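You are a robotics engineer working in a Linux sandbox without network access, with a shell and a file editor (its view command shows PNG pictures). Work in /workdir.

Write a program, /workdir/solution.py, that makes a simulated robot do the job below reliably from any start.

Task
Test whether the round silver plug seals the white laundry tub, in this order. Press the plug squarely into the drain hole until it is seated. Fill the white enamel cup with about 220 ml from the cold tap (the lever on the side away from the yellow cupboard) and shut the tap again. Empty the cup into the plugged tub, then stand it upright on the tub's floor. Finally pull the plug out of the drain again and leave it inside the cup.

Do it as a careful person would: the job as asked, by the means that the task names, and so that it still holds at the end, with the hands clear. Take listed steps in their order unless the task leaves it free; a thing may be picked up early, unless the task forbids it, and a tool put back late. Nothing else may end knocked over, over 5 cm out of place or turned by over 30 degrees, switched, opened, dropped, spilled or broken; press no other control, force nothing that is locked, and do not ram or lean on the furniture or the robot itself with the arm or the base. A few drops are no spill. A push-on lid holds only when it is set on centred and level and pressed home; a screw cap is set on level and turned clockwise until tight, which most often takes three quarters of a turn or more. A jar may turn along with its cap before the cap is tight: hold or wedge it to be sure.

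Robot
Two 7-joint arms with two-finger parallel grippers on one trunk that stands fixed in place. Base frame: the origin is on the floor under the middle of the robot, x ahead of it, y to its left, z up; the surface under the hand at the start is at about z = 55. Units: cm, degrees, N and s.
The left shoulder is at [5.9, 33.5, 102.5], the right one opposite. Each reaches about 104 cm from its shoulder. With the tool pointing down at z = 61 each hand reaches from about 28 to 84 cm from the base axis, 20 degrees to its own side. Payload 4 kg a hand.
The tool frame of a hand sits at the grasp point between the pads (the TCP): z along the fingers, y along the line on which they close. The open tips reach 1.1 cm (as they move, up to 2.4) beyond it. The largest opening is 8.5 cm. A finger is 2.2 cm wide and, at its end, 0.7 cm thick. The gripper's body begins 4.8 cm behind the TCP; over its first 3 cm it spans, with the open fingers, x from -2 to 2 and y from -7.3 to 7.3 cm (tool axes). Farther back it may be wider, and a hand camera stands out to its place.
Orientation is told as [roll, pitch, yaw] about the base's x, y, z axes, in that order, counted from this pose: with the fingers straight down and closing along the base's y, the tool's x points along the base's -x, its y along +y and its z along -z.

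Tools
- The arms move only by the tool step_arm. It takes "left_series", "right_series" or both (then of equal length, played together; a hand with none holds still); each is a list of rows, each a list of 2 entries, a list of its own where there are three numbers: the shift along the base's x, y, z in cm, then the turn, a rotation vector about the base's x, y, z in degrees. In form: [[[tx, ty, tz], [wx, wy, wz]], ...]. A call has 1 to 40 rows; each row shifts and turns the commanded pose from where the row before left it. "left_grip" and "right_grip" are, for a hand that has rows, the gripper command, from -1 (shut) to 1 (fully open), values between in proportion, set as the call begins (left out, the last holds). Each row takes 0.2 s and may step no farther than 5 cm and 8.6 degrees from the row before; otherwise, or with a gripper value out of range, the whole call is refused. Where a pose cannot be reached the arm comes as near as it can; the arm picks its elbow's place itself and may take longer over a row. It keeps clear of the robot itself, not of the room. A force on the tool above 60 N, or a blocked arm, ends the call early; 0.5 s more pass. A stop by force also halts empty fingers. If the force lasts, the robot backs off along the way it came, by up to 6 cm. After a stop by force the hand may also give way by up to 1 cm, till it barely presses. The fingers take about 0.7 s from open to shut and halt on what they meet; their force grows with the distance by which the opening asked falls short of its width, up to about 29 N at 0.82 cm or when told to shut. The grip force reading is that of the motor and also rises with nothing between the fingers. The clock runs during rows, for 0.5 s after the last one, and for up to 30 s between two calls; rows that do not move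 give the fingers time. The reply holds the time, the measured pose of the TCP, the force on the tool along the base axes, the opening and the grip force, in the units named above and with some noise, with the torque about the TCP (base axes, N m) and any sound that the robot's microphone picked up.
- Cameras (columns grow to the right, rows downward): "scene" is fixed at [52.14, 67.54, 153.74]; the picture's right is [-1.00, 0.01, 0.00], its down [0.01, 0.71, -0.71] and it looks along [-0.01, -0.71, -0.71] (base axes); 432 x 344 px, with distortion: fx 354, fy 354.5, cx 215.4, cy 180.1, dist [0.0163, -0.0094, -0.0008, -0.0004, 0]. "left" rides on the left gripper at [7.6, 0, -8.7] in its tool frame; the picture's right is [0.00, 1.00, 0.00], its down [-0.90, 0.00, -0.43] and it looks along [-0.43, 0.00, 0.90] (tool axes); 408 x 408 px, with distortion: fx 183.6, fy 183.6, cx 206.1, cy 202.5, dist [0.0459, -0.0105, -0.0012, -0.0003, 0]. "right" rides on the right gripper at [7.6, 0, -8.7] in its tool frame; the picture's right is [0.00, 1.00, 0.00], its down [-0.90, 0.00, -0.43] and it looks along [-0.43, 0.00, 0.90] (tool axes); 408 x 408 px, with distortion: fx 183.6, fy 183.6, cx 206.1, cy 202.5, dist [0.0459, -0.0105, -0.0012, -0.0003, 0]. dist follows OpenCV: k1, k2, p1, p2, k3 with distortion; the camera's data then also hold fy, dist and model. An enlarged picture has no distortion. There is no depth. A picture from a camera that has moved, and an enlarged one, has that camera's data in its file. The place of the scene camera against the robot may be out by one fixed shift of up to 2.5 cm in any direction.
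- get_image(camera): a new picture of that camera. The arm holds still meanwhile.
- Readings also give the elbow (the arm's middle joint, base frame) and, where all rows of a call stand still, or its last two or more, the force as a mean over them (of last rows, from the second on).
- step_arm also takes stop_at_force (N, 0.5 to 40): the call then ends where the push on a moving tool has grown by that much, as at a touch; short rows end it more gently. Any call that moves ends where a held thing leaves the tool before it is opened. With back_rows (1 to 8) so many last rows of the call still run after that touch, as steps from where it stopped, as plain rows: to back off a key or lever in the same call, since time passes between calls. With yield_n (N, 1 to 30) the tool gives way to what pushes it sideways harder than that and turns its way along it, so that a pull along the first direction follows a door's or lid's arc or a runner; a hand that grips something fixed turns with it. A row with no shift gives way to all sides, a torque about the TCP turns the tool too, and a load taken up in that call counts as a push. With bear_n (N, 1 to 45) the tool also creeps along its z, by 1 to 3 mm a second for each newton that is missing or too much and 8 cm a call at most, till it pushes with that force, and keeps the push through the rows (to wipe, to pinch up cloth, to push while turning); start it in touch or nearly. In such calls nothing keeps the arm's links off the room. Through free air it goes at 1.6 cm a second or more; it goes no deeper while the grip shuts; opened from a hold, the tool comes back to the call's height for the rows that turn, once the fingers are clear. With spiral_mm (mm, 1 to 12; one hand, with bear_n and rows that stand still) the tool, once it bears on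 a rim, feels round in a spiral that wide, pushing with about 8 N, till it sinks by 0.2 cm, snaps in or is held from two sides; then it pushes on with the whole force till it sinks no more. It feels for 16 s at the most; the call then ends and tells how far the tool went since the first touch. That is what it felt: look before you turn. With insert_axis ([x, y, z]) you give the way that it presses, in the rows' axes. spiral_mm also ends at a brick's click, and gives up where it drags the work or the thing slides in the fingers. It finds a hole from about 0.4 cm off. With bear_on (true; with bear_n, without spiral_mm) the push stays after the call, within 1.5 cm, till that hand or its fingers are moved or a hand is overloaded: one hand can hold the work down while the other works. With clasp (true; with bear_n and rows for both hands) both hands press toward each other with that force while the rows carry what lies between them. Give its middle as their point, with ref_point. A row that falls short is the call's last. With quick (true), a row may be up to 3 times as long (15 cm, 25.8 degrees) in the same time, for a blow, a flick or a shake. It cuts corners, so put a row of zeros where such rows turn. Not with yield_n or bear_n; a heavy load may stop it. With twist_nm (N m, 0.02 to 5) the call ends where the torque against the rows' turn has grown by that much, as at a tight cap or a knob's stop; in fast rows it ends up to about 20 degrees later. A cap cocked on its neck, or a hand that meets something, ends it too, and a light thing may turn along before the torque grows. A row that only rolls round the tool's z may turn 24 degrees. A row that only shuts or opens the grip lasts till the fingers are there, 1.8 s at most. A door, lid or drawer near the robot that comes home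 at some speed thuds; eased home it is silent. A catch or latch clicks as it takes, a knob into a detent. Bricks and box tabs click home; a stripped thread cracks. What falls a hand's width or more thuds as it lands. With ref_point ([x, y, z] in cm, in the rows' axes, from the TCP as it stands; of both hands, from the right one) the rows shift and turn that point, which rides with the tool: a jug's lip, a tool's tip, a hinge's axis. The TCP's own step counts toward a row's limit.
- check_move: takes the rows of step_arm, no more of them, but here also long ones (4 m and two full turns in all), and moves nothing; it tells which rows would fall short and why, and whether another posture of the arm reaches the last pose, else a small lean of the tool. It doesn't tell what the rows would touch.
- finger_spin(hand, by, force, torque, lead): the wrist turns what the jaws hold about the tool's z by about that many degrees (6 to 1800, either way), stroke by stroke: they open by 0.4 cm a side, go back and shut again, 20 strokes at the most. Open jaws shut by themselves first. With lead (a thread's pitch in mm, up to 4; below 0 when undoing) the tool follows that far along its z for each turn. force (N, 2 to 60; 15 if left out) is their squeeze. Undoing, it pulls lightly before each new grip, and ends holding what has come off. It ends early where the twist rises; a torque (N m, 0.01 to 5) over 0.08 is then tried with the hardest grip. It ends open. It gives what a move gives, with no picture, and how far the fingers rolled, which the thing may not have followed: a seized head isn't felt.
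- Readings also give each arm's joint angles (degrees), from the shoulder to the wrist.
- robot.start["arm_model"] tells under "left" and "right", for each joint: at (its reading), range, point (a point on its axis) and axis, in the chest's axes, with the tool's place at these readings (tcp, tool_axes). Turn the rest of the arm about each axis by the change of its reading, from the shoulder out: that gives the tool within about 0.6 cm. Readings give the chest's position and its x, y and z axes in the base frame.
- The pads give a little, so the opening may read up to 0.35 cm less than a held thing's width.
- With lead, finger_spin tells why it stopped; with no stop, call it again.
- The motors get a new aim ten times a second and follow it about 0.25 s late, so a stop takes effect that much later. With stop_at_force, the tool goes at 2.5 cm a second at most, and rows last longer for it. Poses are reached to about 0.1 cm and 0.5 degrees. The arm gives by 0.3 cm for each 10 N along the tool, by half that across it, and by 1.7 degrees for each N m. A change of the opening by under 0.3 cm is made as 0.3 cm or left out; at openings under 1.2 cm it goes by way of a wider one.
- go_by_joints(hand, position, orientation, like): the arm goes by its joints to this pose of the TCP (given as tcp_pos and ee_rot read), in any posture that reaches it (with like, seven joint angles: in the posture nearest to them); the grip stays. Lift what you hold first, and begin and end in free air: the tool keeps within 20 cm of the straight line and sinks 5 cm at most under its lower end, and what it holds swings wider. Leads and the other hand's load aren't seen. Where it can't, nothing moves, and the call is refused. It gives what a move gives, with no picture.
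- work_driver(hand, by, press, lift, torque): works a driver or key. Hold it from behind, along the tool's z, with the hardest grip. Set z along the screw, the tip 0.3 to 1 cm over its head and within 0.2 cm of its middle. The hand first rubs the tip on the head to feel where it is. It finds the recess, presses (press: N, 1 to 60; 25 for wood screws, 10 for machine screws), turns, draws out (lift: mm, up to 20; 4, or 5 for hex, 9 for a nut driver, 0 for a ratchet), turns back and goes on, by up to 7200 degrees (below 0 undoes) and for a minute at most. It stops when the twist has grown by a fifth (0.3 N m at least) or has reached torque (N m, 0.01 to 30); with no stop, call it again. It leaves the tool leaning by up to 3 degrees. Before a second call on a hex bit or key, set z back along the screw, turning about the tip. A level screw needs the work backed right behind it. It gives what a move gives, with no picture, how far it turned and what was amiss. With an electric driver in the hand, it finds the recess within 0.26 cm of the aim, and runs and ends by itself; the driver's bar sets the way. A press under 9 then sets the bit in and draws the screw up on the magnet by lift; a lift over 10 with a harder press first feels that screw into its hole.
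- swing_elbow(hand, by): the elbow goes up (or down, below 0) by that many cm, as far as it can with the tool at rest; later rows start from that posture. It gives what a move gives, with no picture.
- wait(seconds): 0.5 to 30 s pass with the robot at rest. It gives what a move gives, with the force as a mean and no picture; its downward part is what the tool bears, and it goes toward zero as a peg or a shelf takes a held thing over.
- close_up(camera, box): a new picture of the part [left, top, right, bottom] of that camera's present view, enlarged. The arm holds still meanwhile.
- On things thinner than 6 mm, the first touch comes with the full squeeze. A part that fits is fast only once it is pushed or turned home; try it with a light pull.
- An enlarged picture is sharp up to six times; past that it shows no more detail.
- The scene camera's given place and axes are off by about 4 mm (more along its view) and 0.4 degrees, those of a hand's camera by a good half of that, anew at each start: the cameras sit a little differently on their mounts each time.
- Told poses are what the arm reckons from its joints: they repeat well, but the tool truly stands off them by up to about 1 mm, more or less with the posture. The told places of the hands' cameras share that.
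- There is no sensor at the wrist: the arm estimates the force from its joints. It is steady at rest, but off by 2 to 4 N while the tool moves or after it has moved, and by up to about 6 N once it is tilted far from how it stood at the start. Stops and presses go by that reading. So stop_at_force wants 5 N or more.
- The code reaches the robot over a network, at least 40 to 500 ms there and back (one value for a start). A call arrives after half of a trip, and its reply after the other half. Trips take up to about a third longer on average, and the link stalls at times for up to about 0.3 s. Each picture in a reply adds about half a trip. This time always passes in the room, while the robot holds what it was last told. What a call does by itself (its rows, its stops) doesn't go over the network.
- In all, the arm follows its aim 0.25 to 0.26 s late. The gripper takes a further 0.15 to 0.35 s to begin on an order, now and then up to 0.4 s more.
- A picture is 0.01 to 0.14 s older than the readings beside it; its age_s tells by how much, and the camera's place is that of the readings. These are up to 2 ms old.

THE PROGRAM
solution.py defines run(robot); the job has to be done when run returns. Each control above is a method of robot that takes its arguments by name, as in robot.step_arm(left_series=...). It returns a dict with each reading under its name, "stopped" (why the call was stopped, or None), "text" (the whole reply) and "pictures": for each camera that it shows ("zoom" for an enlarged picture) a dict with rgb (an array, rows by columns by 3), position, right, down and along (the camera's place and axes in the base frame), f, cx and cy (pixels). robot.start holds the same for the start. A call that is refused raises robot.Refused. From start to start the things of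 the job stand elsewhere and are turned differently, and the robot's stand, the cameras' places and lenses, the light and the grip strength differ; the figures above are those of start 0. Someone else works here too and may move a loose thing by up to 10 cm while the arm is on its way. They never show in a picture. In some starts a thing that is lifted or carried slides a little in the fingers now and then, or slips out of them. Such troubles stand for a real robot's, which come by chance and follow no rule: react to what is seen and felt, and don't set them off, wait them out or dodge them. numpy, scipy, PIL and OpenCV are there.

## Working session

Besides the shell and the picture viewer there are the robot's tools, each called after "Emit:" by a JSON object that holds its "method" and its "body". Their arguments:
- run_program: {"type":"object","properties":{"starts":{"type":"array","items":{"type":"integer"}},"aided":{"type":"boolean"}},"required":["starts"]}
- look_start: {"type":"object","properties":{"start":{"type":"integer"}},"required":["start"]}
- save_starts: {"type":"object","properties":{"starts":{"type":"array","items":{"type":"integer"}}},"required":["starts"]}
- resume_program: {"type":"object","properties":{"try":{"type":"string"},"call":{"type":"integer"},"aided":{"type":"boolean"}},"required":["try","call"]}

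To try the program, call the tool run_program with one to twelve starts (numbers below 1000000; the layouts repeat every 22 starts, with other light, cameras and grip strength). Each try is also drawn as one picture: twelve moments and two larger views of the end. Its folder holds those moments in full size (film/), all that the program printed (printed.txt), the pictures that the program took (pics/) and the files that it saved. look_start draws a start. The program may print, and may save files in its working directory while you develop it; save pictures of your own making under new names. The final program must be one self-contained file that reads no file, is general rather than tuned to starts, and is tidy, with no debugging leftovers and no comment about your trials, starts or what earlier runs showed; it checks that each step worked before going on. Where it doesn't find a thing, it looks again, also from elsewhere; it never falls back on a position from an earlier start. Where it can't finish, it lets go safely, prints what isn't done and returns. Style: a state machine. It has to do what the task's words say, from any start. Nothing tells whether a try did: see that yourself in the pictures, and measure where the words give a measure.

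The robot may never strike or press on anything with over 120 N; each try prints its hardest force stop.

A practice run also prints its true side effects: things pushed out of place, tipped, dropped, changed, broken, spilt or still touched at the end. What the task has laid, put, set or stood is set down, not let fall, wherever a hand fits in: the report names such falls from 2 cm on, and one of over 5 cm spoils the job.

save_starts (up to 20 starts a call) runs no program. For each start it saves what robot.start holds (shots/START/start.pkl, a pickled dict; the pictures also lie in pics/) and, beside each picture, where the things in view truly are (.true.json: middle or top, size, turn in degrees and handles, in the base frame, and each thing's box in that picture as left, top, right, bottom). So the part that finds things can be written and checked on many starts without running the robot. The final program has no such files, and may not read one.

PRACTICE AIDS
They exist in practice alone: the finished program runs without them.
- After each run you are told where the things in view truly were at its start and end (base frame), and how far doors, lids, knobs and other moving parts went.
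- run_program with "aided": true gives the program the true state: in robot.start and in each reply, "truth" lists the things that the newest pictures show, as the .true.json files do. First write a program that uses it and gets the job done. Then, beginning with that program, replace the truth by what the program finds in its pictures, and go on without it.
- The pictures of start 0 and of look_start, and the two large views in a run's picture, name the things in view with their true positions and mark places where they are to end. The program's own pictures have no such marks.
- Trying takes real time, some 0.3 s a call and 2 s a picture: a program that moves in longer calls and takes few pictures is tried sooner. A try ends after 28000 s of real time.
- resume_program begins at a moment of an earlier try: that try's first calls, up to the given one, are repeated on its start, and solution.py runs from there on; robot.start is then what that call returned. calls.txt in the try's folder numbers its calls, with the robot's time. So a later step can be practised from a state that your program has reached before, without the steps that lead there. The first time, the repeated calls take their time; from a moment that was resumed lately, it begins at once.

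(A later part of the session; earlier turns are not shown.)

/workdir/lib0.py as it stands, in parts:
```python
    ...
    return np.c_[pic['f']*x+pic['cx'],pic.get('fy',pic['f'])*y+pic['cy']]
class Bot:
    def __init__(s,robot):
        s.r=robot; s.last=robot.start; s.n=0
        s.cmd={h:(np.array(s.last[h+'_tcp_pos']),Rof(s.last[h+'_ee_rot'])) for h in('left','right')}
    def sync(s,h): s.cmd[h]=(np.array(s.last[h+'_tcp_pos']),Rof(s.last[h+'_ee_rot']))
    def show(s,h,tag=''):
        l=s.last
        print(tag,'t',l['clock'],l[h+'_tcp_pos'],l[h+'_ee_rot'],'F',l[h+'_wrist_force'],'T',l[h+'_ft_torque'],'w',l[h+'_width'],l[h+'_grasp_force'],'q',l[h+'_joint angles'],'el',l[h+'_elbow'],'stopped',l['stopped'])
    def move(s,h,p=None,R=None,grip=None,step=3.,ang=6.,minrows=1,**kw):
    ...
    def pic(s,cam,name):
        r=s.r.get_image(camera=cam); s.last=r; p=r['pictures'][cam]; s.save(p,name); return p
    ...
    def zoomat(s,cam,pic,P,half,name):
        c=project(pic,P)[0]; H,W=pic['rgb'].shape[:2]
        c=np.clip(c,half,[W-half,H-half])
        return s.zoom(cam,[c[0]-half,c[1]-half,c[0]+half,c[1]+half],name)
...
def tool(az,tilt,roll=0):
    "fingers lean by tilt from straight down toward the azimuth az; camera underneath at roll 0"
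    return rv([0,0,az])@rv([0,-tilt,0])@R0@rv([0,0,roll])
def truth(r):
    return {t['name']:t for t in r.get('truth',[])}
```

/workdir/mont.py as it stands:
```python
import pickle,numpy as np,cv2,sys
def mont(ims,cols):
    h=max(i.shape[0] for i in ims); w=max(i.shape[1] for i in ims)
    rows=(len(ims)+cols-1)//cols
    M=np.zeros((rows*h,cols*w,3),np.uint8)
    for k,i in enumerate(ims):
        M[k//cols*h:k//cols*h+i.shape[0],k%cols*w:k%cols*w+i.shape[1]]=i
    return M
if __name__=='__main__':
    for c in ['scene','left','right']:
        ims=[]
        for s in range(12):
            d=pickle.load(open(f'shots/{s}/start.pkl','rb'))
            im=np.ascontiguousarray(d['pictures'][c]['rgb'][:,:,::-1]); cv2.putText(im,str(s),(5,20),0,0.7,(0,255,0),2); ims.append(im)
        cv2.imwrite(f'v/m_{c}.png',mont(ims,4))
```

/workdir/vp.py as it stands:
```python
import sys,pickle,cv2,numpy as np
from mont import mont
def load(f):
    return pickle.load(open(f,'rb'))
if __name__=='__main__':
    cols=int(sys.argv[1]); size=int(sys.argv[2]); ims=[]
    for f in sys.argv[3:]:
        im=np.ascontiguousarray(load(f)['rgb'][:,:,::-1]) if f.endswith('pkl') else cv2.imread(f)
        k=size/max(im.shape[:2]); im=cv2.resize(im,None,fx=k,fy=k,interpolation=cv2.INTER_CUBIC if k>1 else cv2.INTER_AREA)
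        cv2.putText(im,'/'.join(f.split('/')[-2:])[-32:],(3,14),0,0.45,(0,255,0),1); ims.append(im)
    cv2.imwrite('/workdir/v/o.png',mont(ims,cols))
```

```bash
cd /workdir; d=runs/004_start3; cut -c1-220 $d/printed.txt | grep -v '^\[\]' | grep -v '^right\|^chest' | head -70;  python3 vp.py 3 450 $d/a0.pkl $d/a1.pkl $d/a2.pkl $d/a3.pkl $d/b2.pkl $d/b4.pkl
```

```text
[{'name': 'plug', 'centre': [80.2, 12.9, 87.3], 'size': [6.8, 6.8, 2.7], 'yaw': -152.0, 'tilt': 0, 'foot_top_z': [86.0, 88.7], 'handles': [[80.2, 12.9, 88.2]]}, {'name': 'laundry tub plug hole', 'top': [56.3, -5.0, 55.0]
move t 2.9 [30.0, -40.07, 114.95] [0.3, 0.1, 0.2] F [-1.2, 0.5, 1.2] T [0.08, -0.06, -0.12] w 8.51 0.1 q [52.3, -18.0, 47.8, 96.5, 13.0, 95.7, 175.5] el [-1.1, -43.39, 142.61] stopped None
move t 7.2 [75.28, 13.66, 99.22] [0.2, -25.0, -10.2] F [1.0, -0.6, -0.9] T [-0.06, -0.26, -0.03] w 4.33 0.0 q [15.0, 42.2, -3.9, 59.7, 7.2, 53.6, 169.9] el [33.39, 26.17, 133.71] stopped None
move t 10.0 [79.54, 12.94, 89.86] [0.1, -25.1, -10.2] F [-1.1, 1.3, 0.3] T [-0.3, -0.24, -0.11] w 4.33 0.2 q [13.2, 52.9, -7.3, 56.1, 11.8, 46.6, 167.6] el [38.79, 25.9, 127.89] stopped None
move t 12.2 [79.5, 12.99, 89.91] [0.1, -25.1, -10.2] F [-0.7, 1.5, -0.6] T [-0.28, -0.24, -0.04] w 2.0 26.7 q [13.2, 52.9, -7.3, 56.2, 11.8, 46.6, 167.5] el [38.7, 25.92, 127.91] stopped None
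clock: 12.2
left_tcp_pos: [79.5, 12.99, 89.91]
left_ee_rot: [0.1, -25.1, -10.2]
left_wrist_force: [-0.7, 1.5, -0.6]
left_mean force: [-0.8, 1.35, -0.31]
left_ft_torque: [-0.28, -0.24, -0.04]
left_width: 2.0
left_grasp_force: 26.7
left_joint angles: [13.2, 52.9, -7.3, 56.2, 11.8, 46.6, 167.5]
left_elbow: [38.7, 25.92, 127.91]
left joints allow a turn about the tool's z of: [20.0, -360.0]
move t 15.5 [79.45, 12.93, 93.88] [0.1, -25.1, -10.2] F [-0.3, 1.0, -1.8] T [-0.45, -0.21, 0.02] w 0.0 21.6 q [13.1, 51.0, -8.1, 52.6, 11.7, 52.1, 168.1] el [37.9, 26.09, 128.99] stopped stopped in row 3 (left hand): the
clock: 18.3
left_tcp_pos: [79.45, 12.93, 93.88]
left_ee_rot: [0.1, -25.1, -10.2]
left_wrist_force: [-0.1, 0.8, -1.8]
left_mean force: [-0.14, 0.74, -1.82]
left_ft_torque: [-0.44, -0.17, 0.02]
left_width: 0.0
left_grasp_force: 21.3
left_joint angles: [13.1, 51.0, -8.1, 52.5, 11.7, 52.1, 168.1]
left_elbow: [37.9, 26.09, 128.99]
move t 20.6 [59.94, 10.03, 95.95] [0.1, -25.3, -10.2] F [1.1, 0.6, -0.4] T [0.03, 0.17, -0.04] w 0.0 22.0 q [23.5, 26.9, -4.7, 94.0, 16.2, 35.9, 151.7] el [23.6, 25.9, 139.98] stopped None
move t 23.0 [55.73, -4.59, 83.86] [0.2, -25.0, -40.0] F [-0.5, 1.4, -0.6] T [-0.11, 0.0, 0.02] w 0.0 22.0 q [24.1, 42.5, -19.6, 94.7, 32.2, 21.9, 156.4] el [32.11, 22.01, 133.61] stopped None
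move t 25.6 [55.73, -4.56, 60.72] [0.1, -25.1, -40.0] F [-1.6, 0.2, -1.2] T [-0.13, -0.38, 0.03] w 0.0 21.9 q [38.7, 67.6, 4.0, 93.3, 36.8, -7.5, 144.5] el [36.68, 9.1, 118.4] stopped None
{'name': 'plug', 'centre': [79.9, 12.8, 87.3], 'size': [6.8, 6.8, 2.7], 'yaw': -154.0, 'tilt': 0, 'foot_top_z': [86.0, 88.7], 'handles': [[79.9, 12.8, 88.2]]}
move t 27.7 [55.73, -4.57, 60.51] [0.1, -25.1, -40.0] F [-1.3, 0.9, -1.0] T [-0.26, -0.4, -0.02] w 0.0 22.4 q [38.0, 67.9, 2.9, 93.1, 31.0, -7.1, 150.8] el [37.09, 9.41, 118.31] stopped None
move t 28.8 [55.74, -4.58, 60.23] [0.1, -25.1, -40.0] F [-1.2, 0.6, -1.3] T [-0.27, -0.43, 0.0] w 0.0 21.1 q [38.1, 68.3, 3.1, 92.9, 31.1, -7.3, 150.7] el [37.1, 9.27, 117.99] stopped None
move t 29.9 [55.76, -4.58, 60.05] [0.1, -25.1, -40.0] F [-0.7, 0.0, -0.7] T [-0.18, -0.27, 0.04] w 0.0 22.2 q [38.2, 68.6, 3.2, 92.8, 31.0, -7.5, 150.6] el [37.1, 9.19, 117.81] stopped None
move t 30.9 [55.78, -4.59, 59.77] [0.1, -25.1, -40.0] F [-1.2, 0.9, -0.3] T [-0.31, -0.32, -0.03] w 0.0 21.4 q [38.3, 68.9, 3.3, 92.6, 31.0, -7.7, 150.5] el [37.08, 9.09, 117.6] stopped None
move t 32.0 [55.77, -4.59, 59.54] [0.1, -25.1, -40.0] F [-0.3, 1.5, -0.2] T [-0.37, -0.22, -0.12] w 0.0 22.1 q [38.4, 69.2, 3.4, 92.4, 31.0, -7.9, 150.5] el [37.21, 9.01, 117.39] stopped None
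move t 33.0 [55.76, -4.56, 59.27] [0.1, -25.1, -40.0] F [0.4, 1.2, -0.5] T [-0.27, -0.16, -0.18] w 0.0 21.4 q [38.5, 69.5, 3.6, 92.3, 30.9, -8.1, 150.4] el [37.18, 8.9, 117.2] stopped None
move t 34.1 [55.73, -4.55, 59.02] [0.1, -25.1, -40.0] F [-0.1, 0.9, -0.2] T [-0.18, -0.15, -0.24] w 0.0 21.6 q [38.6, 69.9, 3.7, 92.2, 30.9, -8.3, 150.4] el [37.21, 8.82, 116.91] stopped None
move t 35.2 [55.73, -4.58, 58.69] [0.1, -25.1, -40.0] F [0.5, 0.7, 0.7] T [-0.13, -0.04, -0.18] w 0.0 22.3 q [38.6, 70.3, 3.9, 91.9, 30.9, -8.5, 150.3] el [37.29, 8.72, 116.61] stopped None
move t 36.2 [55.73, -4.57, 58.49] [0.1, -25.1, -40.0] F [0.4, 0.1, 1.4] T [-0.01, 0.0, -0.15] w 0.0 22.0 q [38.7, 70.5, 4.0, 91.8, 30.8, -8.7, 150.2] el [37.29, 8.61, 116.51] stopped None
move t 37.3 [55.75, -4.6, 58.28] [0.1, -25.1, -40.0] F [0.0, 0.2, 0.9] T [-0.02, -0.05, -0.16] w 0.0 21.3 q [38.8, 70.8, 4.1, 91.6, 30.8, -8.8, 150.2] el [37.31, 8.48, 116.32] stopped None
move t 38.4 [55.75, -4.57, 58.01] [0.1, -25.1, -40.0] F [-0.5, 0.4, 1.2] T [-0.07, -0.18, -0.15] w 0.0 22.1 q [38.9, 71.2, 4.2, 91.5, 30.8, -9.0, 150.1] el [37.4, 8.39, 116.0] stopped None
move t 39.4 [55.72, -4.58, 57.75] [0.1, -25.1, -40.0] F [0.1, 0.5, 1.3] T [-0.08, -0.1, -0.16] w 0.0 21.6 q [39.0, 71.5, 4.3, 91.3, 30.7, -9.2, 150.1] el [37.4, 8.29, 115.79] stopped None
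move t 40.5 [55.74, -4.59, 57.61] [0.1, -25.1, -40.0] F [-0.6, 1.0, 3.5] T [-0.14, -0.07, -0.17] w 0.0 21.8 q [39.0, 71.7, 4.4, 91.2, 30.7, -9.3, 150.0] el [37.39, 8.29, 115.7] stopped None
move t 41.5 [55.74, -4.59, 57.6] [0.1, -25.1, -40.0] F [-2.5, 2.6, 8.8] T [-0.15, -0.04, -0.17] w 0.0 21.7 q [39.0, 71.7, 4.5, 91.2, 30.7, -9.3, 150.0] el [37.42, 8.3, 115.59] stopped None
{'name': 'plug', 'centre': [79.9, 12.8, 87.3], 'size': [6.8, 6.8, 2.7], 'yaw': -154.0, 'tilt': 0, 'foot_top_z': [86.0, 88.7], 'handles': [[79.9, 12.8, 88.2]]}
move t 44.2 [55.74, -4.59, 57.6] [0.1, -25.1, -40.0] F [-1.3, 1.4, 5.4] T [-0.15, -0.08, -0.15] w 0.0 21.5 q [39.0, 71.7, 4.4, 91.2, 30.8, -9.3, 149.9] el [37.4, 8.29, 115.69] stopped None
move t 45.2 [55.74, -4.59, 57.61] [0.1, -25.1, -40.0] F [0.2, 0.4, 1.7] T [-0.17, -0.1, -0.16] w 0.0 21.7 q [39.0, 71.7, 4.4, 91.2, 30.8, -9.3, 149.9] el [37.4, 8.29, 115.69] stopped None
move t 46.3 [55.73, -4.58, 57.83] [0.1, -25.1, -40.0] F [0.8, 1.1, -0.8] T [-0.39, -0.12, -0.31] w 0.0 21.1 q [39.0, 71.4, 4.4, 91.4, 30.9, -9.2, 149.9] el [37.29, 8.3, 115.92] stopped None
move t 47.3 [55.73, -4.58, 58.04] [0.1, -25.1, -40.0] F [0.6, 0.6, -0.2] T [-0.2, -0.03, -0.17] w 0.0 21.6 q [38.9, 71.1, 4.3, 91.5, 31.0, -9.0, 149.8] el [37.28, 8.4, 116.0] stopped None
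move t 48.4 [55.72, -4.56, 58.22] [0.1, -25.1, -40.0] F [0.7, 0.6, -0.9] T [-0.16, -0.1, -0.16] w 0.0 22.1 q [38.9, 70.9, 4.2, 91.7, 31.1, -8.9, 149.8] el [37.29, 8.49, 116.2] stopped None
move t 49.4 [55.73, -4.59, 58.44] [0.1, -25.1, -40.0] F [0.5, 0.1, -2.4] T [-0.15, -0.23, -0.11] w 0.0 21.7 q [38.8, 70.6, 4.1, 91.8, 31.2, -8.8, 149.8] el [37.32, 8.51, 116.4] stopped None
move t 50.5 [55.72, -4.58, 58.65] [0.1, -25.1, -40.0] F [0.5, 0.5, -2.8] T [-0.23, -0.25, -0.07] w 0.0 22.6 q [38.8, 70.3, 4.0, 91.9, 31.3, -8.6, 149.7] el [37.21, 8.6, 116.59] stopped None
move t 51.5 [55.73, -4.57, 58.86] [0.1, -25.1, -40.0] F [1.2, 0.0, -2.9] T [-0.29, -0.16, -0.11] w 0.0 21.5 q [38.7, 70.0, 4.0, 92.1, 31.4, -8.5, 149.7] el [37.2, 8.7, 116.8] stopped None
move t 52.6 [55.73, -4.57, 59.1] [0.1, -25.1, -40.0] F [0.7, -0.1, -2.4] T [-0.28, -0.17, -0.06] w 0.0 21.9 q [38.7, 69.8, 3.9, 92.3, 31.5, -8.4, 149.7] el [37.21, 8.72, 117.0] stopped None
move t 53.6 [55.72, -4.55, 59.26] [0.1, -25.1, -40.0] F [0.2, -0.4, -2.6] T [-0.28, -0.23, -0.1] w 0.0 21.2 q [38.6, 69.5, 3.8, 92.4, 31.6, -8.2, 149.7] el [37.08, 8.79, 117.2] stopped None
move t 54.7 [55.7, -4.56, 59.45] [0.1, -25.1, -40.0] F [-0.3, -0.5, -2.7] T [-0.31, -0.31, -0.11] w 0.0 21.9 q [38.5, 69.3, 3.7, 92.5, 31.7, -8.1, 149.6] el [37.12, 8.9, 117.29] stopped None
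move t 55.8 [55.7, -4.54, 59.67] [0.1, -25.1, -40.0] F [-0.5, 0.0, -2.6] T [-0.34, -0.31, -0.16] w 0.0 22.2 q [38.5, 69.0, 3.6, 92.7, 31.8, -8.0, 149.6] el [37.1, 8.99, 117.51] stopped None
{'name': 'plug', 'centre': [79.9, 12.8, 87.3], 'size': [6.8, 6.8, 2.7], 'yaw': -154.0, 'tilt': 0, 'foot_top_z': [86.0, 88.7], 'handles': [[79.9, 12.8, 88.2]]}
```

View /workdir/v/o.png

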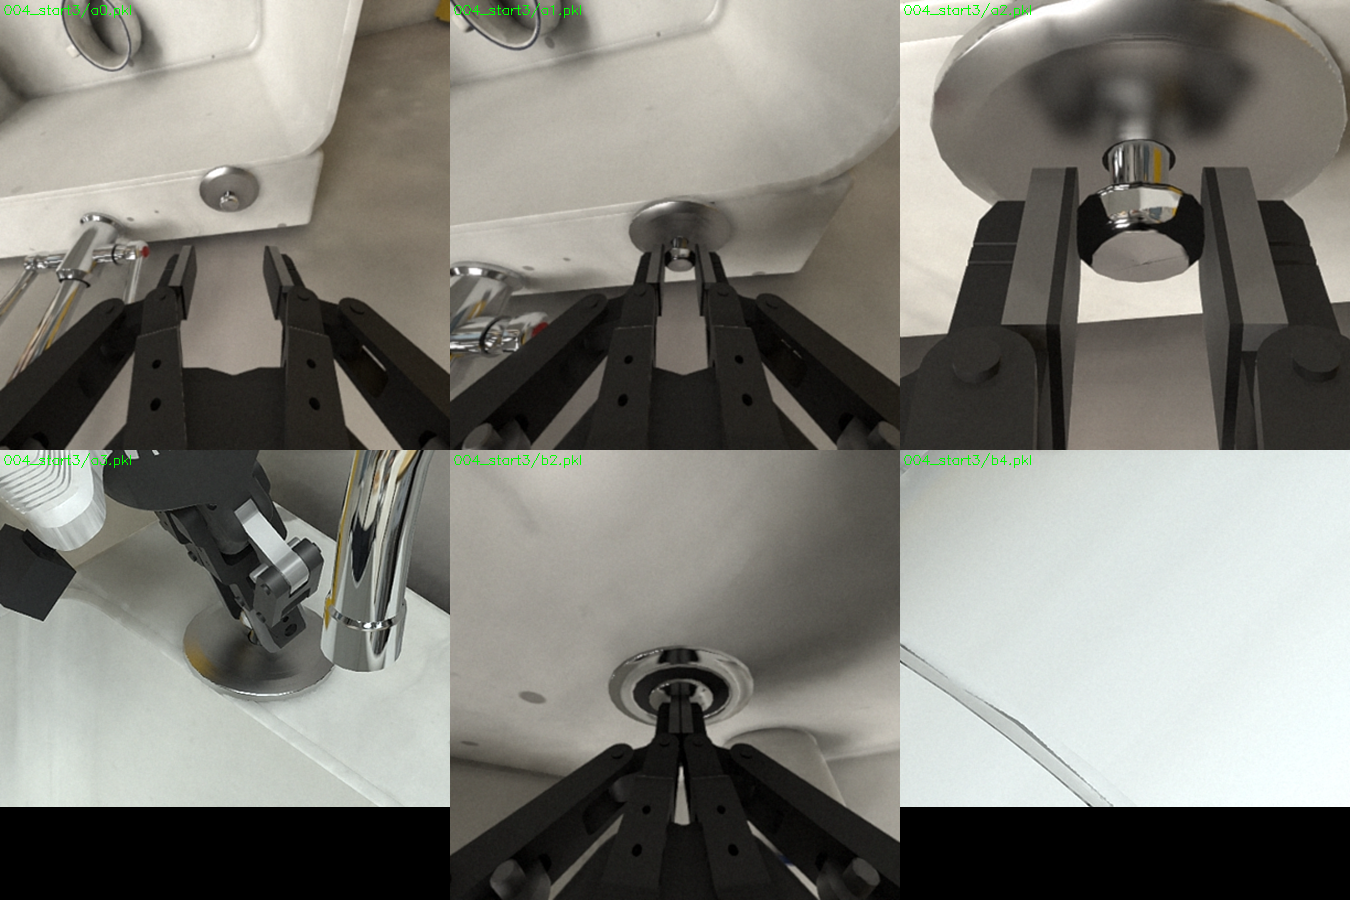

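```bash
cd /workdir; d=runs/004_start3; grep 'stopped in' $d/printed.txt | sed 's/.*stopped stopped/stopped/'; head -12 $d/calls.txt
```

```text
stopped in row 3 (left hand): the held thing left the tool; the commanded pose is now the measured one
1 2.9 s step_arm
2 7.2 s step_arm
3 7.5 s get_image
4 10.0 s step_arm
5 12.2 s step_arm
6 12.6 s get_image
7 13.1 s close_up
8 13.6 s close_up
9 15.5 s step_arm
10 18.3 s wait
11 20.6 s step_arm
12 23.0 s step_arm
```

View /workdir/runs/004_start3/film.png

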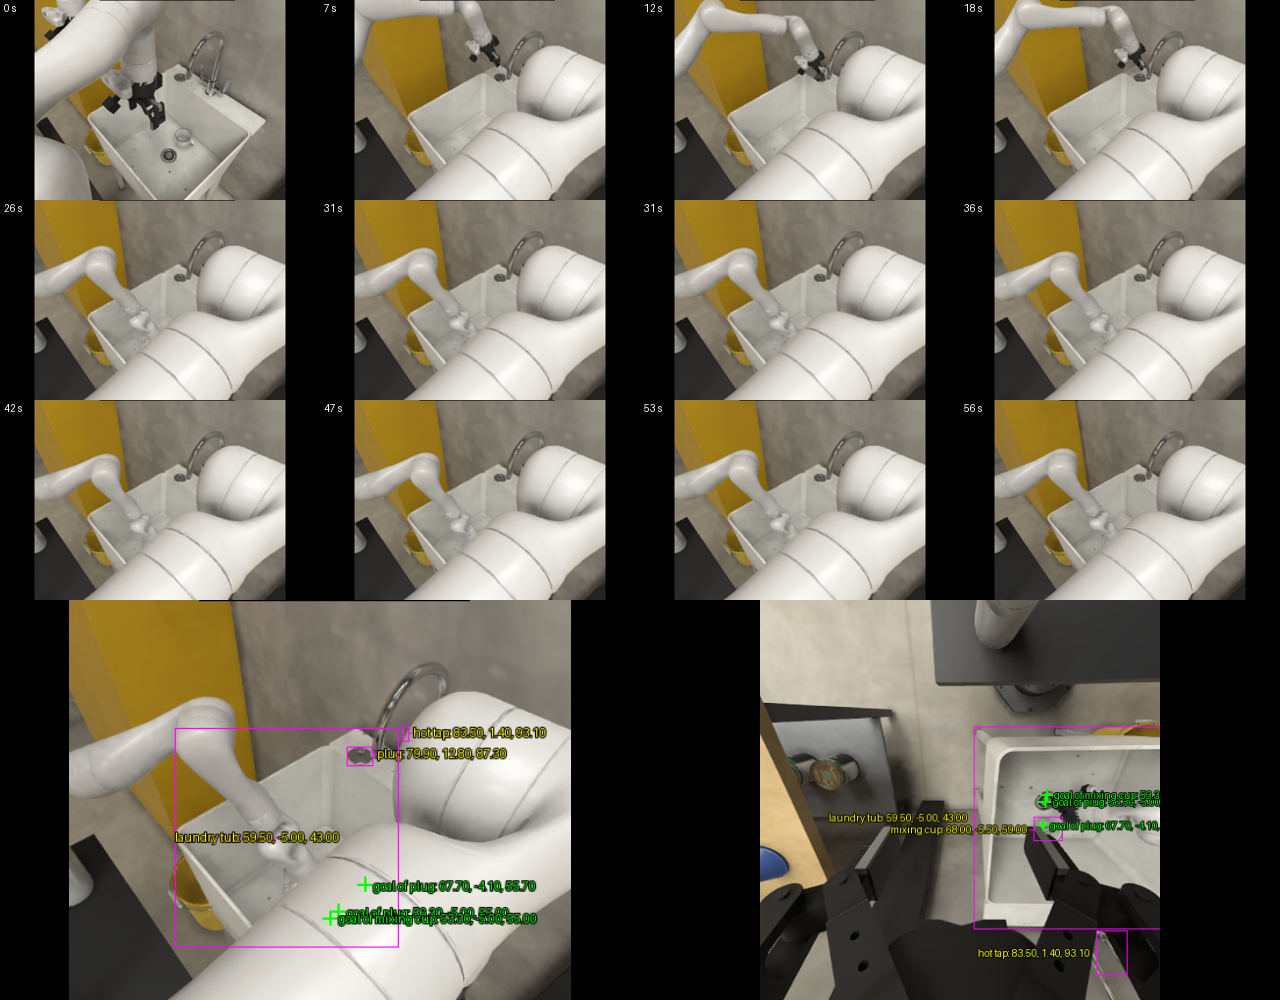

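```bash
cd /workdir; cat > solution.py <<'E'
import sys; sys.path.insert(0,'/workdir')
from lib0 import *
def run(robot):
    b=Bot(robot); h='left'
    sc=robot.start['pictures']['scene']
    R=tool(-10,25); z=R[:,2]
    knob=np.array(truth(robot.start)['plug']['handles'][0])+[0,0,0.05]
    b.move(h,knob-z*12,R,grip=0.0)
    for i,dep in enumerate([1.7,1.7,1.4,1.4]):
        p=b.pic(h,'a0'); t=truth(b.last)['plug']; print(t)
        knob=np.array(t['handles'][0])+[0,0,0.05]
        b.move(h,knob-z*4,step=1.5)
        b.move(h,knob-z*dep,step=1.)
        b.move(h,grip=-1,minrows=4)
        p=b.pic(h,'a1'); b.zoomat(h,p,knob,50,f'g{i}')
        b.move(h,knob-z*dep+[0,0,1.5],step=0.5)
        p=b.pic(h,'a1'); b.zoomat(h,p,knob+[0,0,1.5],50,f'l{i}'); print(truth(b.last).get('plug'))
        b.move(h,knob-z*dep+[0,0,4],step=1.5)
        p=b.pic(h,'a1'); b.zoomat(h,p,knob+[0,0,4],50,f'm{i}'); print(truth(b.last).get('plug'))
        b.move(h,knob-z*dep,step=1.)
        b.move(h,grip=0,minrows=4)
        b.move(h,knob-z*8)
E
sed -i "s/,'q',l\[h+'_joint angles'\],'el',l\[h+'_elbow'\],'stopped'/,*(['q',l[h+'_joint angles']] if s.verbose else []),'stopped'/; s/^class Bot:/class Bot:\n    verbose=False/" lib0.py
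```

```text
(no output)
```

Emit:
{"method": "run_program", "body": {"starts": [3], "aided": true}}

```text
start 3: the program ran to its end; ended at 72 s after 61 calls; force stops 0; side effects: none; picture: runs/005_start3/film.png
truly, at the start (base frame, cm): plug middle [80.2, 12.9, 87.3], turned -152.0 degrees; laundry tub plug hole top [56.3, -5.0, 55.0], turned -90.0 degrees; mixing cup middle [68.0, -5.5, 59.0], turned -77.0 degrees; laundry tub middle [59.5, -5.0, 43.0], turned -90.0 degrees; laundry tub inside top [53.3, -5.0, 55.0], turned -90.0 degrees; tap spout middle [75.7, -5.0, 113.0], turned to 0.0 degrees (shut 0.0, open 60.0)
truly, at the end (base frame, cm): plug middle [80.1, 12.4, 87.3], turned -153.0 degrees; laundry tub plug hole top [56.3, -5.0, 55.0], turned -90.0 degrees; mixing cup middle [68.0, -5.5, 59.0], turned -77.0 degrees; laundry tub middle [59.5, -5.0, 43.0], turned -90.0 degrees; laundry tub inside top [53.3, -5.0, 55.0], turned -90.0 degrees; hot tap middle [83.5, 1.4, 93.1], turned to 0.0 degrees (shut 0.0, open 85.0); tap spout middle [75.7, -5.0, 113.0], turned to 0.0 degrees (shut 0.0, open 60.0); cold tap middle [83.5, -11.3, 93.1], turned to -0.0 degrees (shut 0.0, open 85.0)
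truly, parts that move: tap spout turns from 0 (shut) to 60 (open) degrees: 0 at the start, 0 to 0 on the way, 0 at the end; hot tap turns from 0 (shut) to 85 (open) degrees: 0 at the start, 0 to 0 on the way, 0 at the end; cold tap turns from 0 (shut) to 85 (open) degrees: -0 at the start, -0 to -0 on the way, -0 at the end
 stopped None
move t 44.0 [79.48, 12.58, 89.54] [0.1, -25.1, -10.2] F [-0.4, 0.5, -0.9] T [-0.24, -0.1, -0.12] w 2.0 27.4 stopped None
move t 46.6 [79.49, 12.56, 91.03] [0.1, -25.1, -10.2] F [0.5, 0.9, -2.2] T [-0.33, -0.04, -0.29] w 2.0 26.6 stopped None
{'name': 'plug', 'centre': [80.1, 12.5, 88.9], 'size': [6.8, 6.8, 2.7], 'yaw': -153.0, 'tilt': 0, 'foot_top_z': [87.5, 90.2], 'handles': [[80.1, 12.5, 89.8]]}
move t 48.9 [79.49, 12.54, 93.62] [0.1, -25.1, -10.2] F [-0.7, 0.3, -2.4] T [-0.2, -0.26, -0.17] w 2.0 27.3 stopped None
{'name': 'plug', 'centre': [80.0, 12.5, 91.4], 'size': [6.8, 6.8, 2.7], 'yaw': -153.0, 'tilt': 0, 'foot_top_z': [90.0, 92.7], 'handles': [[80.0, 12.5, 92.3]]}
move t 51.6 [79.51, 12.58, 89.55] [0.2, -25.1, -10.2] F [1.1, -0.2, -0.4] T [-0.36, 0.15, -0.1] w 2.0 26.9 stopped None
move t 53.7 [79.51, 12.57, 89.58] [0.1, -25.1, -10.2] F [1.2, -0.1, -0.1] T [-0.38, 0.13, -0.11] w 4.29 0.0 stopped None
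move t 55.1 [76.7, 13.1, 95.45] [0.2, -25.1, -10.2] F [0.5, 0.5, -1.6] T [-0.02, -0.26, -0.13] w 4.29 0.0 stopped None
{'name': 'plug', 'centre': [80.1, 12.5, 87.3], 'size': [6.8, 6.8, 2.7], 'yaw': -153.0, 'tilt': 0, 'foot_top_z': [86.0, 88.7], 'handles': [[80.1, 12.5, 88.2]]}
move t 57.1 [78.43, 12.7, 91.82] [0.2, -25.0, -10.2] F [-0.4, 0.1, -0.1] T [-0.12, -0.15, -0.14] w 4.29 0.0 stopped None
move t 58.6 [79.55, 12.54, 89.55] [0.1, -25.1, -10.2] F [-1.4, 1.2, 0.4] T [-0.26, -0.15, -0.21] w 4.29 0.0 stopped None
move t 60.8 [79.52, 12.54, 89.51] [0.1, -25.1, -10.2] F [-1.0, 1.1, 0.3] T [-0.23, -0.08, -0.18] w 2.0 26.5 stopped None
move t 63.2 [79.49, 12.45, 91.06] [0.1, -25.1, -10.2] F [0.5, -0.5, -1.8] T [0.0, -0.02, -0.06] w 2.0 26.9 stopped None
{'name': 'plug', 'centre': [80.0, 12.4, 88.9], 'size': [6.8, 6.8, 2.7], 'yaw': -153.0, 'tilt': 0, 'foot_top_z': [87.5, 90.2], 'handles': [[80.0, 12.4, 89.8]]}
move t 65.5 [79.46, 12.48, 93.54] [0.1, -25.1, -10.2] F [0.0, 0.4, -2.2] T [-0.16, -0.11, -0.06] w 2.0 26.6 stopped None
{'name': 'plug', 'centre': [80.0, 12.4, 91.3], 'size': [6.8, 6.8, 2.7], 'yaw': -153.0, 'tilt': 0, 'foot_top_z': [90.0, 92.7], 'handles': [[80.0, 12.4, 92.2]]}
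move t 68.3 [79.48, 12.53, 89.52] [0.2, -25.1, -10.2] F [0.0, 0.6, -0.6] T [-0.09, -0.01, -0.01] w 2.0 27.2 stopped None
move t 70.5 [79.47, 12.51, 89.54] [0.1, -25.1, -10.2] F [-0.2, 0.9, -0.2] T [-0.14, -0.01, -0.01] w 4.29 0.1 stopped None
move t 72.0 [76.68, 13.02, 95.54] [0.1, -25.2, -10.2] F [1.1, -0.8, -1.5] T [-0.15, 0.08, -0.04] w 4.29 0.2 stopped None
```

```bash
cd /workdir; d=runs/005_start3; cut -c1-170 $d/printed.txt | head -28;  python3 vp.py 3 400 $d/{g,l,m}{0,}0.pkl 2>/dev/null || python3 vp.py 3 400 $d/g0.pkl $d/l0.pkl $d/m0.pkl $d/g2.pkl $d/l2.pkl $d/m2.pkl
```

```text
move t 4.0 [75.23, 13.75, 99.2] [0.2, -25.1, -10.2] F [0.2, 0.9, -0.6] T [-0.26, 0.0, -0.11] w 4.33 0.0 stopped None
{'name': 'plug', 'centre': [80.2, 12.9, 87.3], 'size': [6.8, 6.8, 2.7], 'yaw': -152.0, 'tilt': 0, 'foot_top_z': [86.0, 88.7], 'handles': [[80.2, 12.9, 88.2]]}
move t 6.7 [78.54, 13.1, 91.85] [0.2, -25.1, -10.2] F [-0.1, 0.8, 1.1] T [-0.25, 0.18, 0.08] w 4.33 0.0 stopped None
move t 8.2 [79.49, 12.95, 89.89] [0.1, -25.1, -10.2] F [-0.8, 0.9, 0.1] T [-0.35, -0.07, -0.12] w 4.33 0.0 stopped None
move t 10.4 [79.49, 12.91, 89.86] [0.2, -25.2, -10.2] F [0.0, 1.1, 0.6] T [-0.17, -0.05, -0.09] w 2.0 26.9 stopped None
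move t 12.9 [79.44, 12.9, 91.38] [0.1, -25.2, -10.2] F [0.1, 0.9, -3.3] T [-0.21, -0.08, -0.07] w 2.0 26.8 stopped None
{'name': 'plug', 'centre': [80.1, 12.8, 88.8], 'size': [6.8, 6.8, 2.7], 'yaw': -152.0, 'tilt': 0, 'foot_top_z': [87.5, 90.2], 'handles': [[80.1, 12.8, 89.7]]}
move t 15.4 [79.47, 12.89, 93.91] [0.1, -25.2, -10.2] F [-0.2, 0.8, -3.2] T [-0.44, -0.25, 0.03] w 2.0 26.8 stopped None
{'name': 'plug', 'centre': [80.1, 12.8, 91.3], 'size': [6.8, 6.8, 2.7], 'yaw': -152.0, 'tilt': 0, 'foot_top_z': [90.0, 92.7], 'handles': [[80.1, 12.8, 92.2]]}
move t 18.1 [79.48, 12.9, 89.87] [0.2, -25.2, -10.2] F [-0.4, 0.6, -0.2] T [-0.13, -0.17, -0.01] w 2.0 26.9 stopped None
move t 20.2 [79.49, 12.89, 89.87] [0.1, -25.1, -10.2] F [-0.4, 0.7, 0.3] T [-0.13, -0.16, 0.0] w 4.29 0.1 stopped None
move t 21.7 [76.82, 13.44, 95.5] [0.2, -25.1, -10.2] F [0.2, 0.4, -2.1] T [-0.02, 0.03, -0.21] w 4.29 0.0 stopped None
{'name': 'plug', 'centre': [80.2, 12.8, 87.3], 'size': [6.8, 6.8, 2.7], 'yaw': -152.0, 'tilt': 0, 'foot_top_z': [86.0, 88.7], 'handles': [[80.2, 12.8, 88.2]]}
move t 23.7 [78.53, 13.0, 91.89] [0.2, -25.1, -10.2] F [-0.6, 0.7, 0.1] T [-0.12, -0.09, -0.08] w 4.29 0.0 stopped None
move t 25.1 [79.5, 12.79, 89.85] [0.1, -25.2, -10.2] F [-0.2, -0.5, -0.8] T [0.01, 0.05, -0.06] w 4.29 0.1 stopped None
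move t 27.2 [79.48, 12.81, 89.82] [0.1, -25.1, -10.2] F [-0.2, -0.7, -0.8] T [0.04, 0.01, -0.08] w 2.0 26.8 stopped None
move t 29.7 [79.5, 12.75, 91.33] [0.1, -25.1, -10.2] F [0.6, 0.4, -2.2] T [-0.29, 0.11, 0.04] w 2.0 27.5 stopped None
{'name': 'plug', 'centre': [80.2, 12.7, 88.9], 'size': [6.8, 6.8, 2.7], 'yaw': -152.0, 'tilt': 0, 'foot_top_z': [87.5, 90.2], 'handles': [[80.2, 12.7, 89.8]]}
move t 32.0 [79.49, 12.76, 93.91] [0.1, -25.1, -10.2] F [0.5, 1.5, -2.8] T [-0.39, -0.08, -0.1] w 2.0 27.1 stopped None
{'name': 'plug', 'centre': [80.1, 12.6, 91.4], 'size': [6.8, 6.8, 2.7], 'yaw': -152.0, 'tilt': 0, 'foot_top_z': [90.0, 92.7], 'handles': [[80.1, 12.6, 92.3]]}
move t 34.7 [79.48, 12.78, 89.86] [0.2, -25.1, -10.2] F [-0.4, -0.4, 0.0] T [0.07, 0.01, 0.11] w 2.0 26.5 stopped None
move t 36.9 [79.46, 12.77, 89.88] [0.1, -25.1, -10.2] F [-0.3, -0.3, 0.6] T [0.06, 0.03, 0.1] w 4.29 0.1 stopped None
move t 38.5 [76.93, 13.28, 95.59] [0.1, -25.1, -10.2] F [-0.6, 0.3, -0.3] T [-0.21, -0.33, -0.14] w 4.29 0.1 stopped None
{'name': 'plug', 'centre': [80.1, 12.6, 87.3], 'size': [6.8, 6.8, 2.7], 'yaw': -153.0, 'tilt': 0, 'foot_top_z': [86.0, 88.7], 'handles': [[80.1, 12.6, 88.2]]}
move t 40.5 [78.44, 12.78, 91.89] [0.2, -25.1, -10.2] F [-1.1, 0.5, 0.1] T [-0.27, -0.08, 0.04] w 4.29 0.0 stopped None
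move t 42.0 [79.6, 12.63, 89.62] [0.1, -25.2, -10.2] F [-0.6, 0.1, -0.7] T [-0.13, -0.21, -0.07] w 4.29 0.1 stopped None
move t 44.0 [79.48, 12.58, 89.54] [0.1, -25.1, -10.2] F [-0.4, 0.5, -0.9] T [-0.24, -0.1, -0.12] w 2.0 27.4 stopped None
move t 46.6 [79.49, 12.56, 91.03] [0.1, -25.1, -10.2] F [0.5, 0.9, -2.2] T [-0.33, -0.04, -0.29] w 2.0 26.6 stopped None
```

View /workdir/v/o.png

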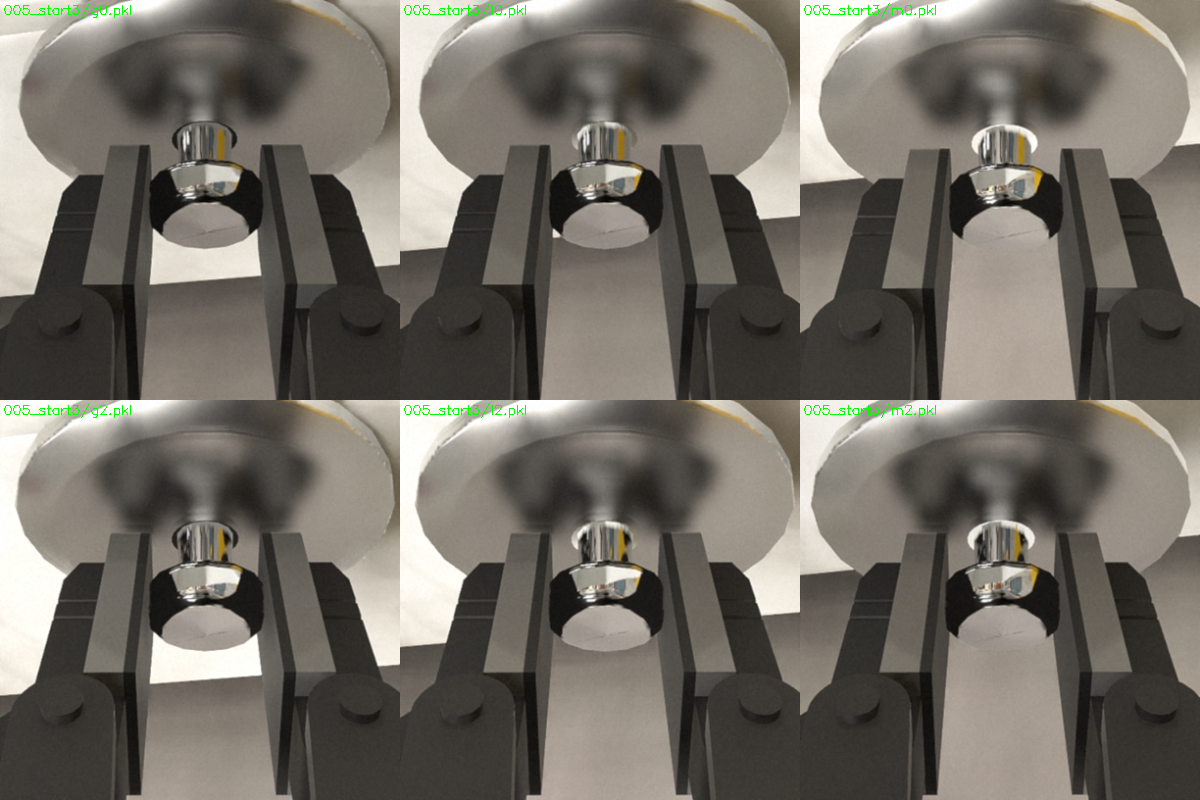

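```bash
cd /workdir; cat >> lib0.py <<'E'
def extra(r): 
    e=[l for l in r['text'].split('\n') if not l.startswith(('left','right','chest','clock'))]
    if e: print('   ',e)
E
cat > solution.py <<'E'
import sys; sys.path.insert(0,'/workdir')
from lib0 import *
def run(robot):
    b=Bot(robot); h='left'
    sc=robot.start['pictures']['scene']
    b.move('right',[25,-50,115],tool(-30,0))
    R=tool(-10,25); z=R[:,2]
    knob=np.array(truth(robot.start)['plug']['handles'][0])+[0,0,0.05]
    b.move(h,knob-z*12,R,grip=0.0)
    dep=1.5
    for i in range(3):
        p=b.pic(h,'a0'); t=truth(b.last)['plug']; print(t)
        knob=np.array(t['handles'][0])+[0,0,0.05]
        b.move(h,knob-z*4,step=1.5,grip=0)
        b.move(h,knob-z*dep,step=1.)
        b.move(h,grip=-1,minrows=4)
        b.move(h,knob-z*dep+[0,0,4],step=1)
        if b.last['left_width']>1: break
    b.move(h,[60,10,96])
    kn=np.array([56.3,-5,57.25]); R=tool(-40,25); z=R[:,2]
    b.move(h,kn-z*dep+[0,0,25],R)
    b.move(h,kn-z*dep+[0,0,1])
    p=b.pic(h,'b0'); b.zoomat(h,p,kn,70,'b1'); print(truth(b.last).get('plug'))
    for k in range(14):
        b.move(h,b.cmd[h][0]+[0,0,-0.2],minrows=1); extra(b.last)
        if b.last[h+'_wrist_force'][2]>35: break
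    p=b.pic(h,'b2'); b.zoomat(h,p,kn,70,'b3'); print(truth(b.last).get('plug'))
    for k in range(16):
        b.move(h,b.cmd[h][0]+[0,0,0.2],minrows=1); extra(b.last)
    p=b.pic(h,'b5'); print(truth(b.last).get('plug'))
E
```

```text
(no output)
```

Emit:
{"method": "run_program", "body": {"starts": [3], "aided": true}}

```text
start 3: the program ran to its end; ended at 59 s after 45 calls; force stops 0; side effects: sink drain plug is still touched; picture: runs/006_start3/film.png
truly, at the start (base frame, cm): plug middle [80.2, 12.9, 87.3], turned -152.0 degrees; laundry tub plug hole top [56.3, -5.0, 55.0], turned -90.0 degrees; mixing cup middle [68.0, -5.5, 59.0], turned -77.0 degrees; laundry tub middle [59.5, -5.0, 43.0], turned -90.0 degrees; laundry tub inside top [53.3, -5.0, 55.0], turned -90.0 degrees; tap spout middle [75.7, -5.0, 113.0], turned to 0.0 degrees (shut 0.0, open 60.0)
truly, at the end (base frame, cm): plug middle [56.1, -4.9, 57.8], turned 176.0 degrees; laundry tub plug hole top [56.3, -5.0, 55.0], turned -90.0 degrees; mixing cup middle [68.0, -5.5, 59.0], turned -77.0 degrees; laundry tub middle [59.5, -5.0, 43.0], turned -90.0 degrees; laundry tub inside top [53.3, -5.0, 55.0], turned -90.0 degrees; hot tap middle [83.5, 1.4, 93.1], turned to 0.0 degrees (shut 0.0, open 85.0); cold tap middle [83.5, -11.3, 93.1], turned to -0.0 degrees (shut 0.0, open 85.0)
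truly, parts that move: tap spout turns from 0 (shut) to 60 (open) degrees: 0 at the start, 0 to 0 on the way, 0 at the end; hot tap turns from 0 (shut) to 85 (open) degrees: 0 at the start, 0 to 0 on the way, 0 at the end; cold tap turns from 0 (shut) to 85 (open) degrees: -0 at the start, -0 to -0 on the way, -0 at the end
topped None
move t 37.5 [56.17, -4.95, 58.63] [0.3, -26.1, -39.8] F [-5.3, 2.6, 24.9] T [-0.02, -0.24, 0.0] w 2.0 26.7 stopped None
move t 38.5 [56.2, -4.98, 58.49] [0.3, -26.1, -39.8] F [-5.2, 2.7, 25.3] T [-0.05, -0.29, 0.01] w 2.0 26.4 stopped None
{'name': 'plug', 'centre': [56.6, -5.3, 56.3], 'size': [6.8, 6.8, 2.7], 'yaw': 176.0, 'tilt': 0, 'foot_top_z': [55.0, 57.7], 'handles': [[56.6, -5.3, 57.2]]}
move t 40.7 [56.27, -5.03, 58.49] [0.3, -26.1, -39.8] F [-3.3, 1.2, 22.0] T [-0.04, -0.29, 0.01] w 2.0 27.0 stopped None
move t 41.8 [56.28, -5.04, 58.49] [0.3, -26.2, -39.8] F [-1.0, -0.5, 17.7] T [-0.1, -0.34, 0.0] w 2.0 26.6 stopped None
move t 42.8 [56.27, -5.03, 58.49] [0.3, -26.2, -39.9] F [0.3, -1.7, 14.1] T [-0.1, -0.36, 0.01] w 2.0 27.1 stopped None
move t 43.9 [56.26, -5.03, 58.49] [0.3, -26.1, -39.9] F [1.5, -2.6, 10.5] T [-0.14, -0.43, 0.01] w 2.0 26.6 stopped None
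move t 45.0 [56.24, -5.01, 58.5] [0.3, -26.0, -39.9] F [1.7, -2.8, 8.1] T [-0.13, -0.43, 0.01] w 2.0 27.1 stopped None
move t 46.0 [56.15, -4.92, 58.5] [0.3, -25.8, -39.9] F [2.3, -2.8, 5.6] T [-0.06, -0.29, 0.03] w 2.0 26.7 stopped None
move t 47.0 [55.97, -4.83, 58.51] [0.3, -25.5, -39.9] F [1.6, -1.8, 2.7] T [-0.15, -0.41, -0.03] w 2.0 26.4 stopped None
move t 48.1 [55.83, -4.72, 58.5] [0.3, -25.3, -39.9] F [0.7, -1.8, 0.7] T [-0.2, -0.46, -0.06] w 2.0 26.8 stopped None
move t 49.9 [55.91, -4.74, 58.77] [0.4, -25.0, -39.9] F [-0.9, 0.5, -2.9] T [-0.27, -0.38, -0.12] w 2.0 27.2 stopped None
move t 51.7 [55.81, -4.65, 58.79] [0.4, -25.0, -39.9] F [0.2, 0.0, -2.6] T [-0.28, -0.26, -0.17] w 2.0 26.6 stopped None
move t 52.8 [55.83, -4.65, 58.99] [0.4, -25.0, -39.9] F [0.7, 0.1, -2.9] T [-0.29, -0.1, -0.26] w 2.0 27.2 stopped None
move t 53.9 [55.81, -4.61, 59.18] [0.4, -25.0, -39.9] F [0.2, -0.1, -2.9] T [-0.27, -0.16, -0.18] w 2.0 26.5 stopped None
move t 54.9 [55.83, -4.64, 59.42] [0.4, -25.0, -39.9] F [0.0, -0.4, -3.0] T [-0.34, -0.37, -0.14] w 2.0 26.5 stopped None
move t 56.0 [55.81, -4.61, 59.58] [0.4, -25.0, -39.9] F [-0.3, 0.4, -2.6] T [-0.35, -0.31, -0.11] w 2.0 26.2 stopped None
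move t 57.0 [55.82, -4.61, 59.81] [0.4, -25.0, -39.9] F [-0.3, 0.2, -2.6] T [-0.31, -0.31, -0.14] w 2.0 26.8 stopped None
move t 58.1 [55.82, -4.61, 59.99] [0.4, -25.0, -39.9] F [-0.6, 0.0, -3.0] T [-0.27, -0.4, -0.15] w 2.0 27.0 stopped None
{'name': 'plug', 'centre': [56.2, -4.9, 57.8], 'size': [6.8, 6.8, 2.7], 'yaw': 176.0, 'tilt': 0, 'foot_top_z': [56.5, 59.2], 'handles': [[56.2, -4.9, 58.7]]}
```

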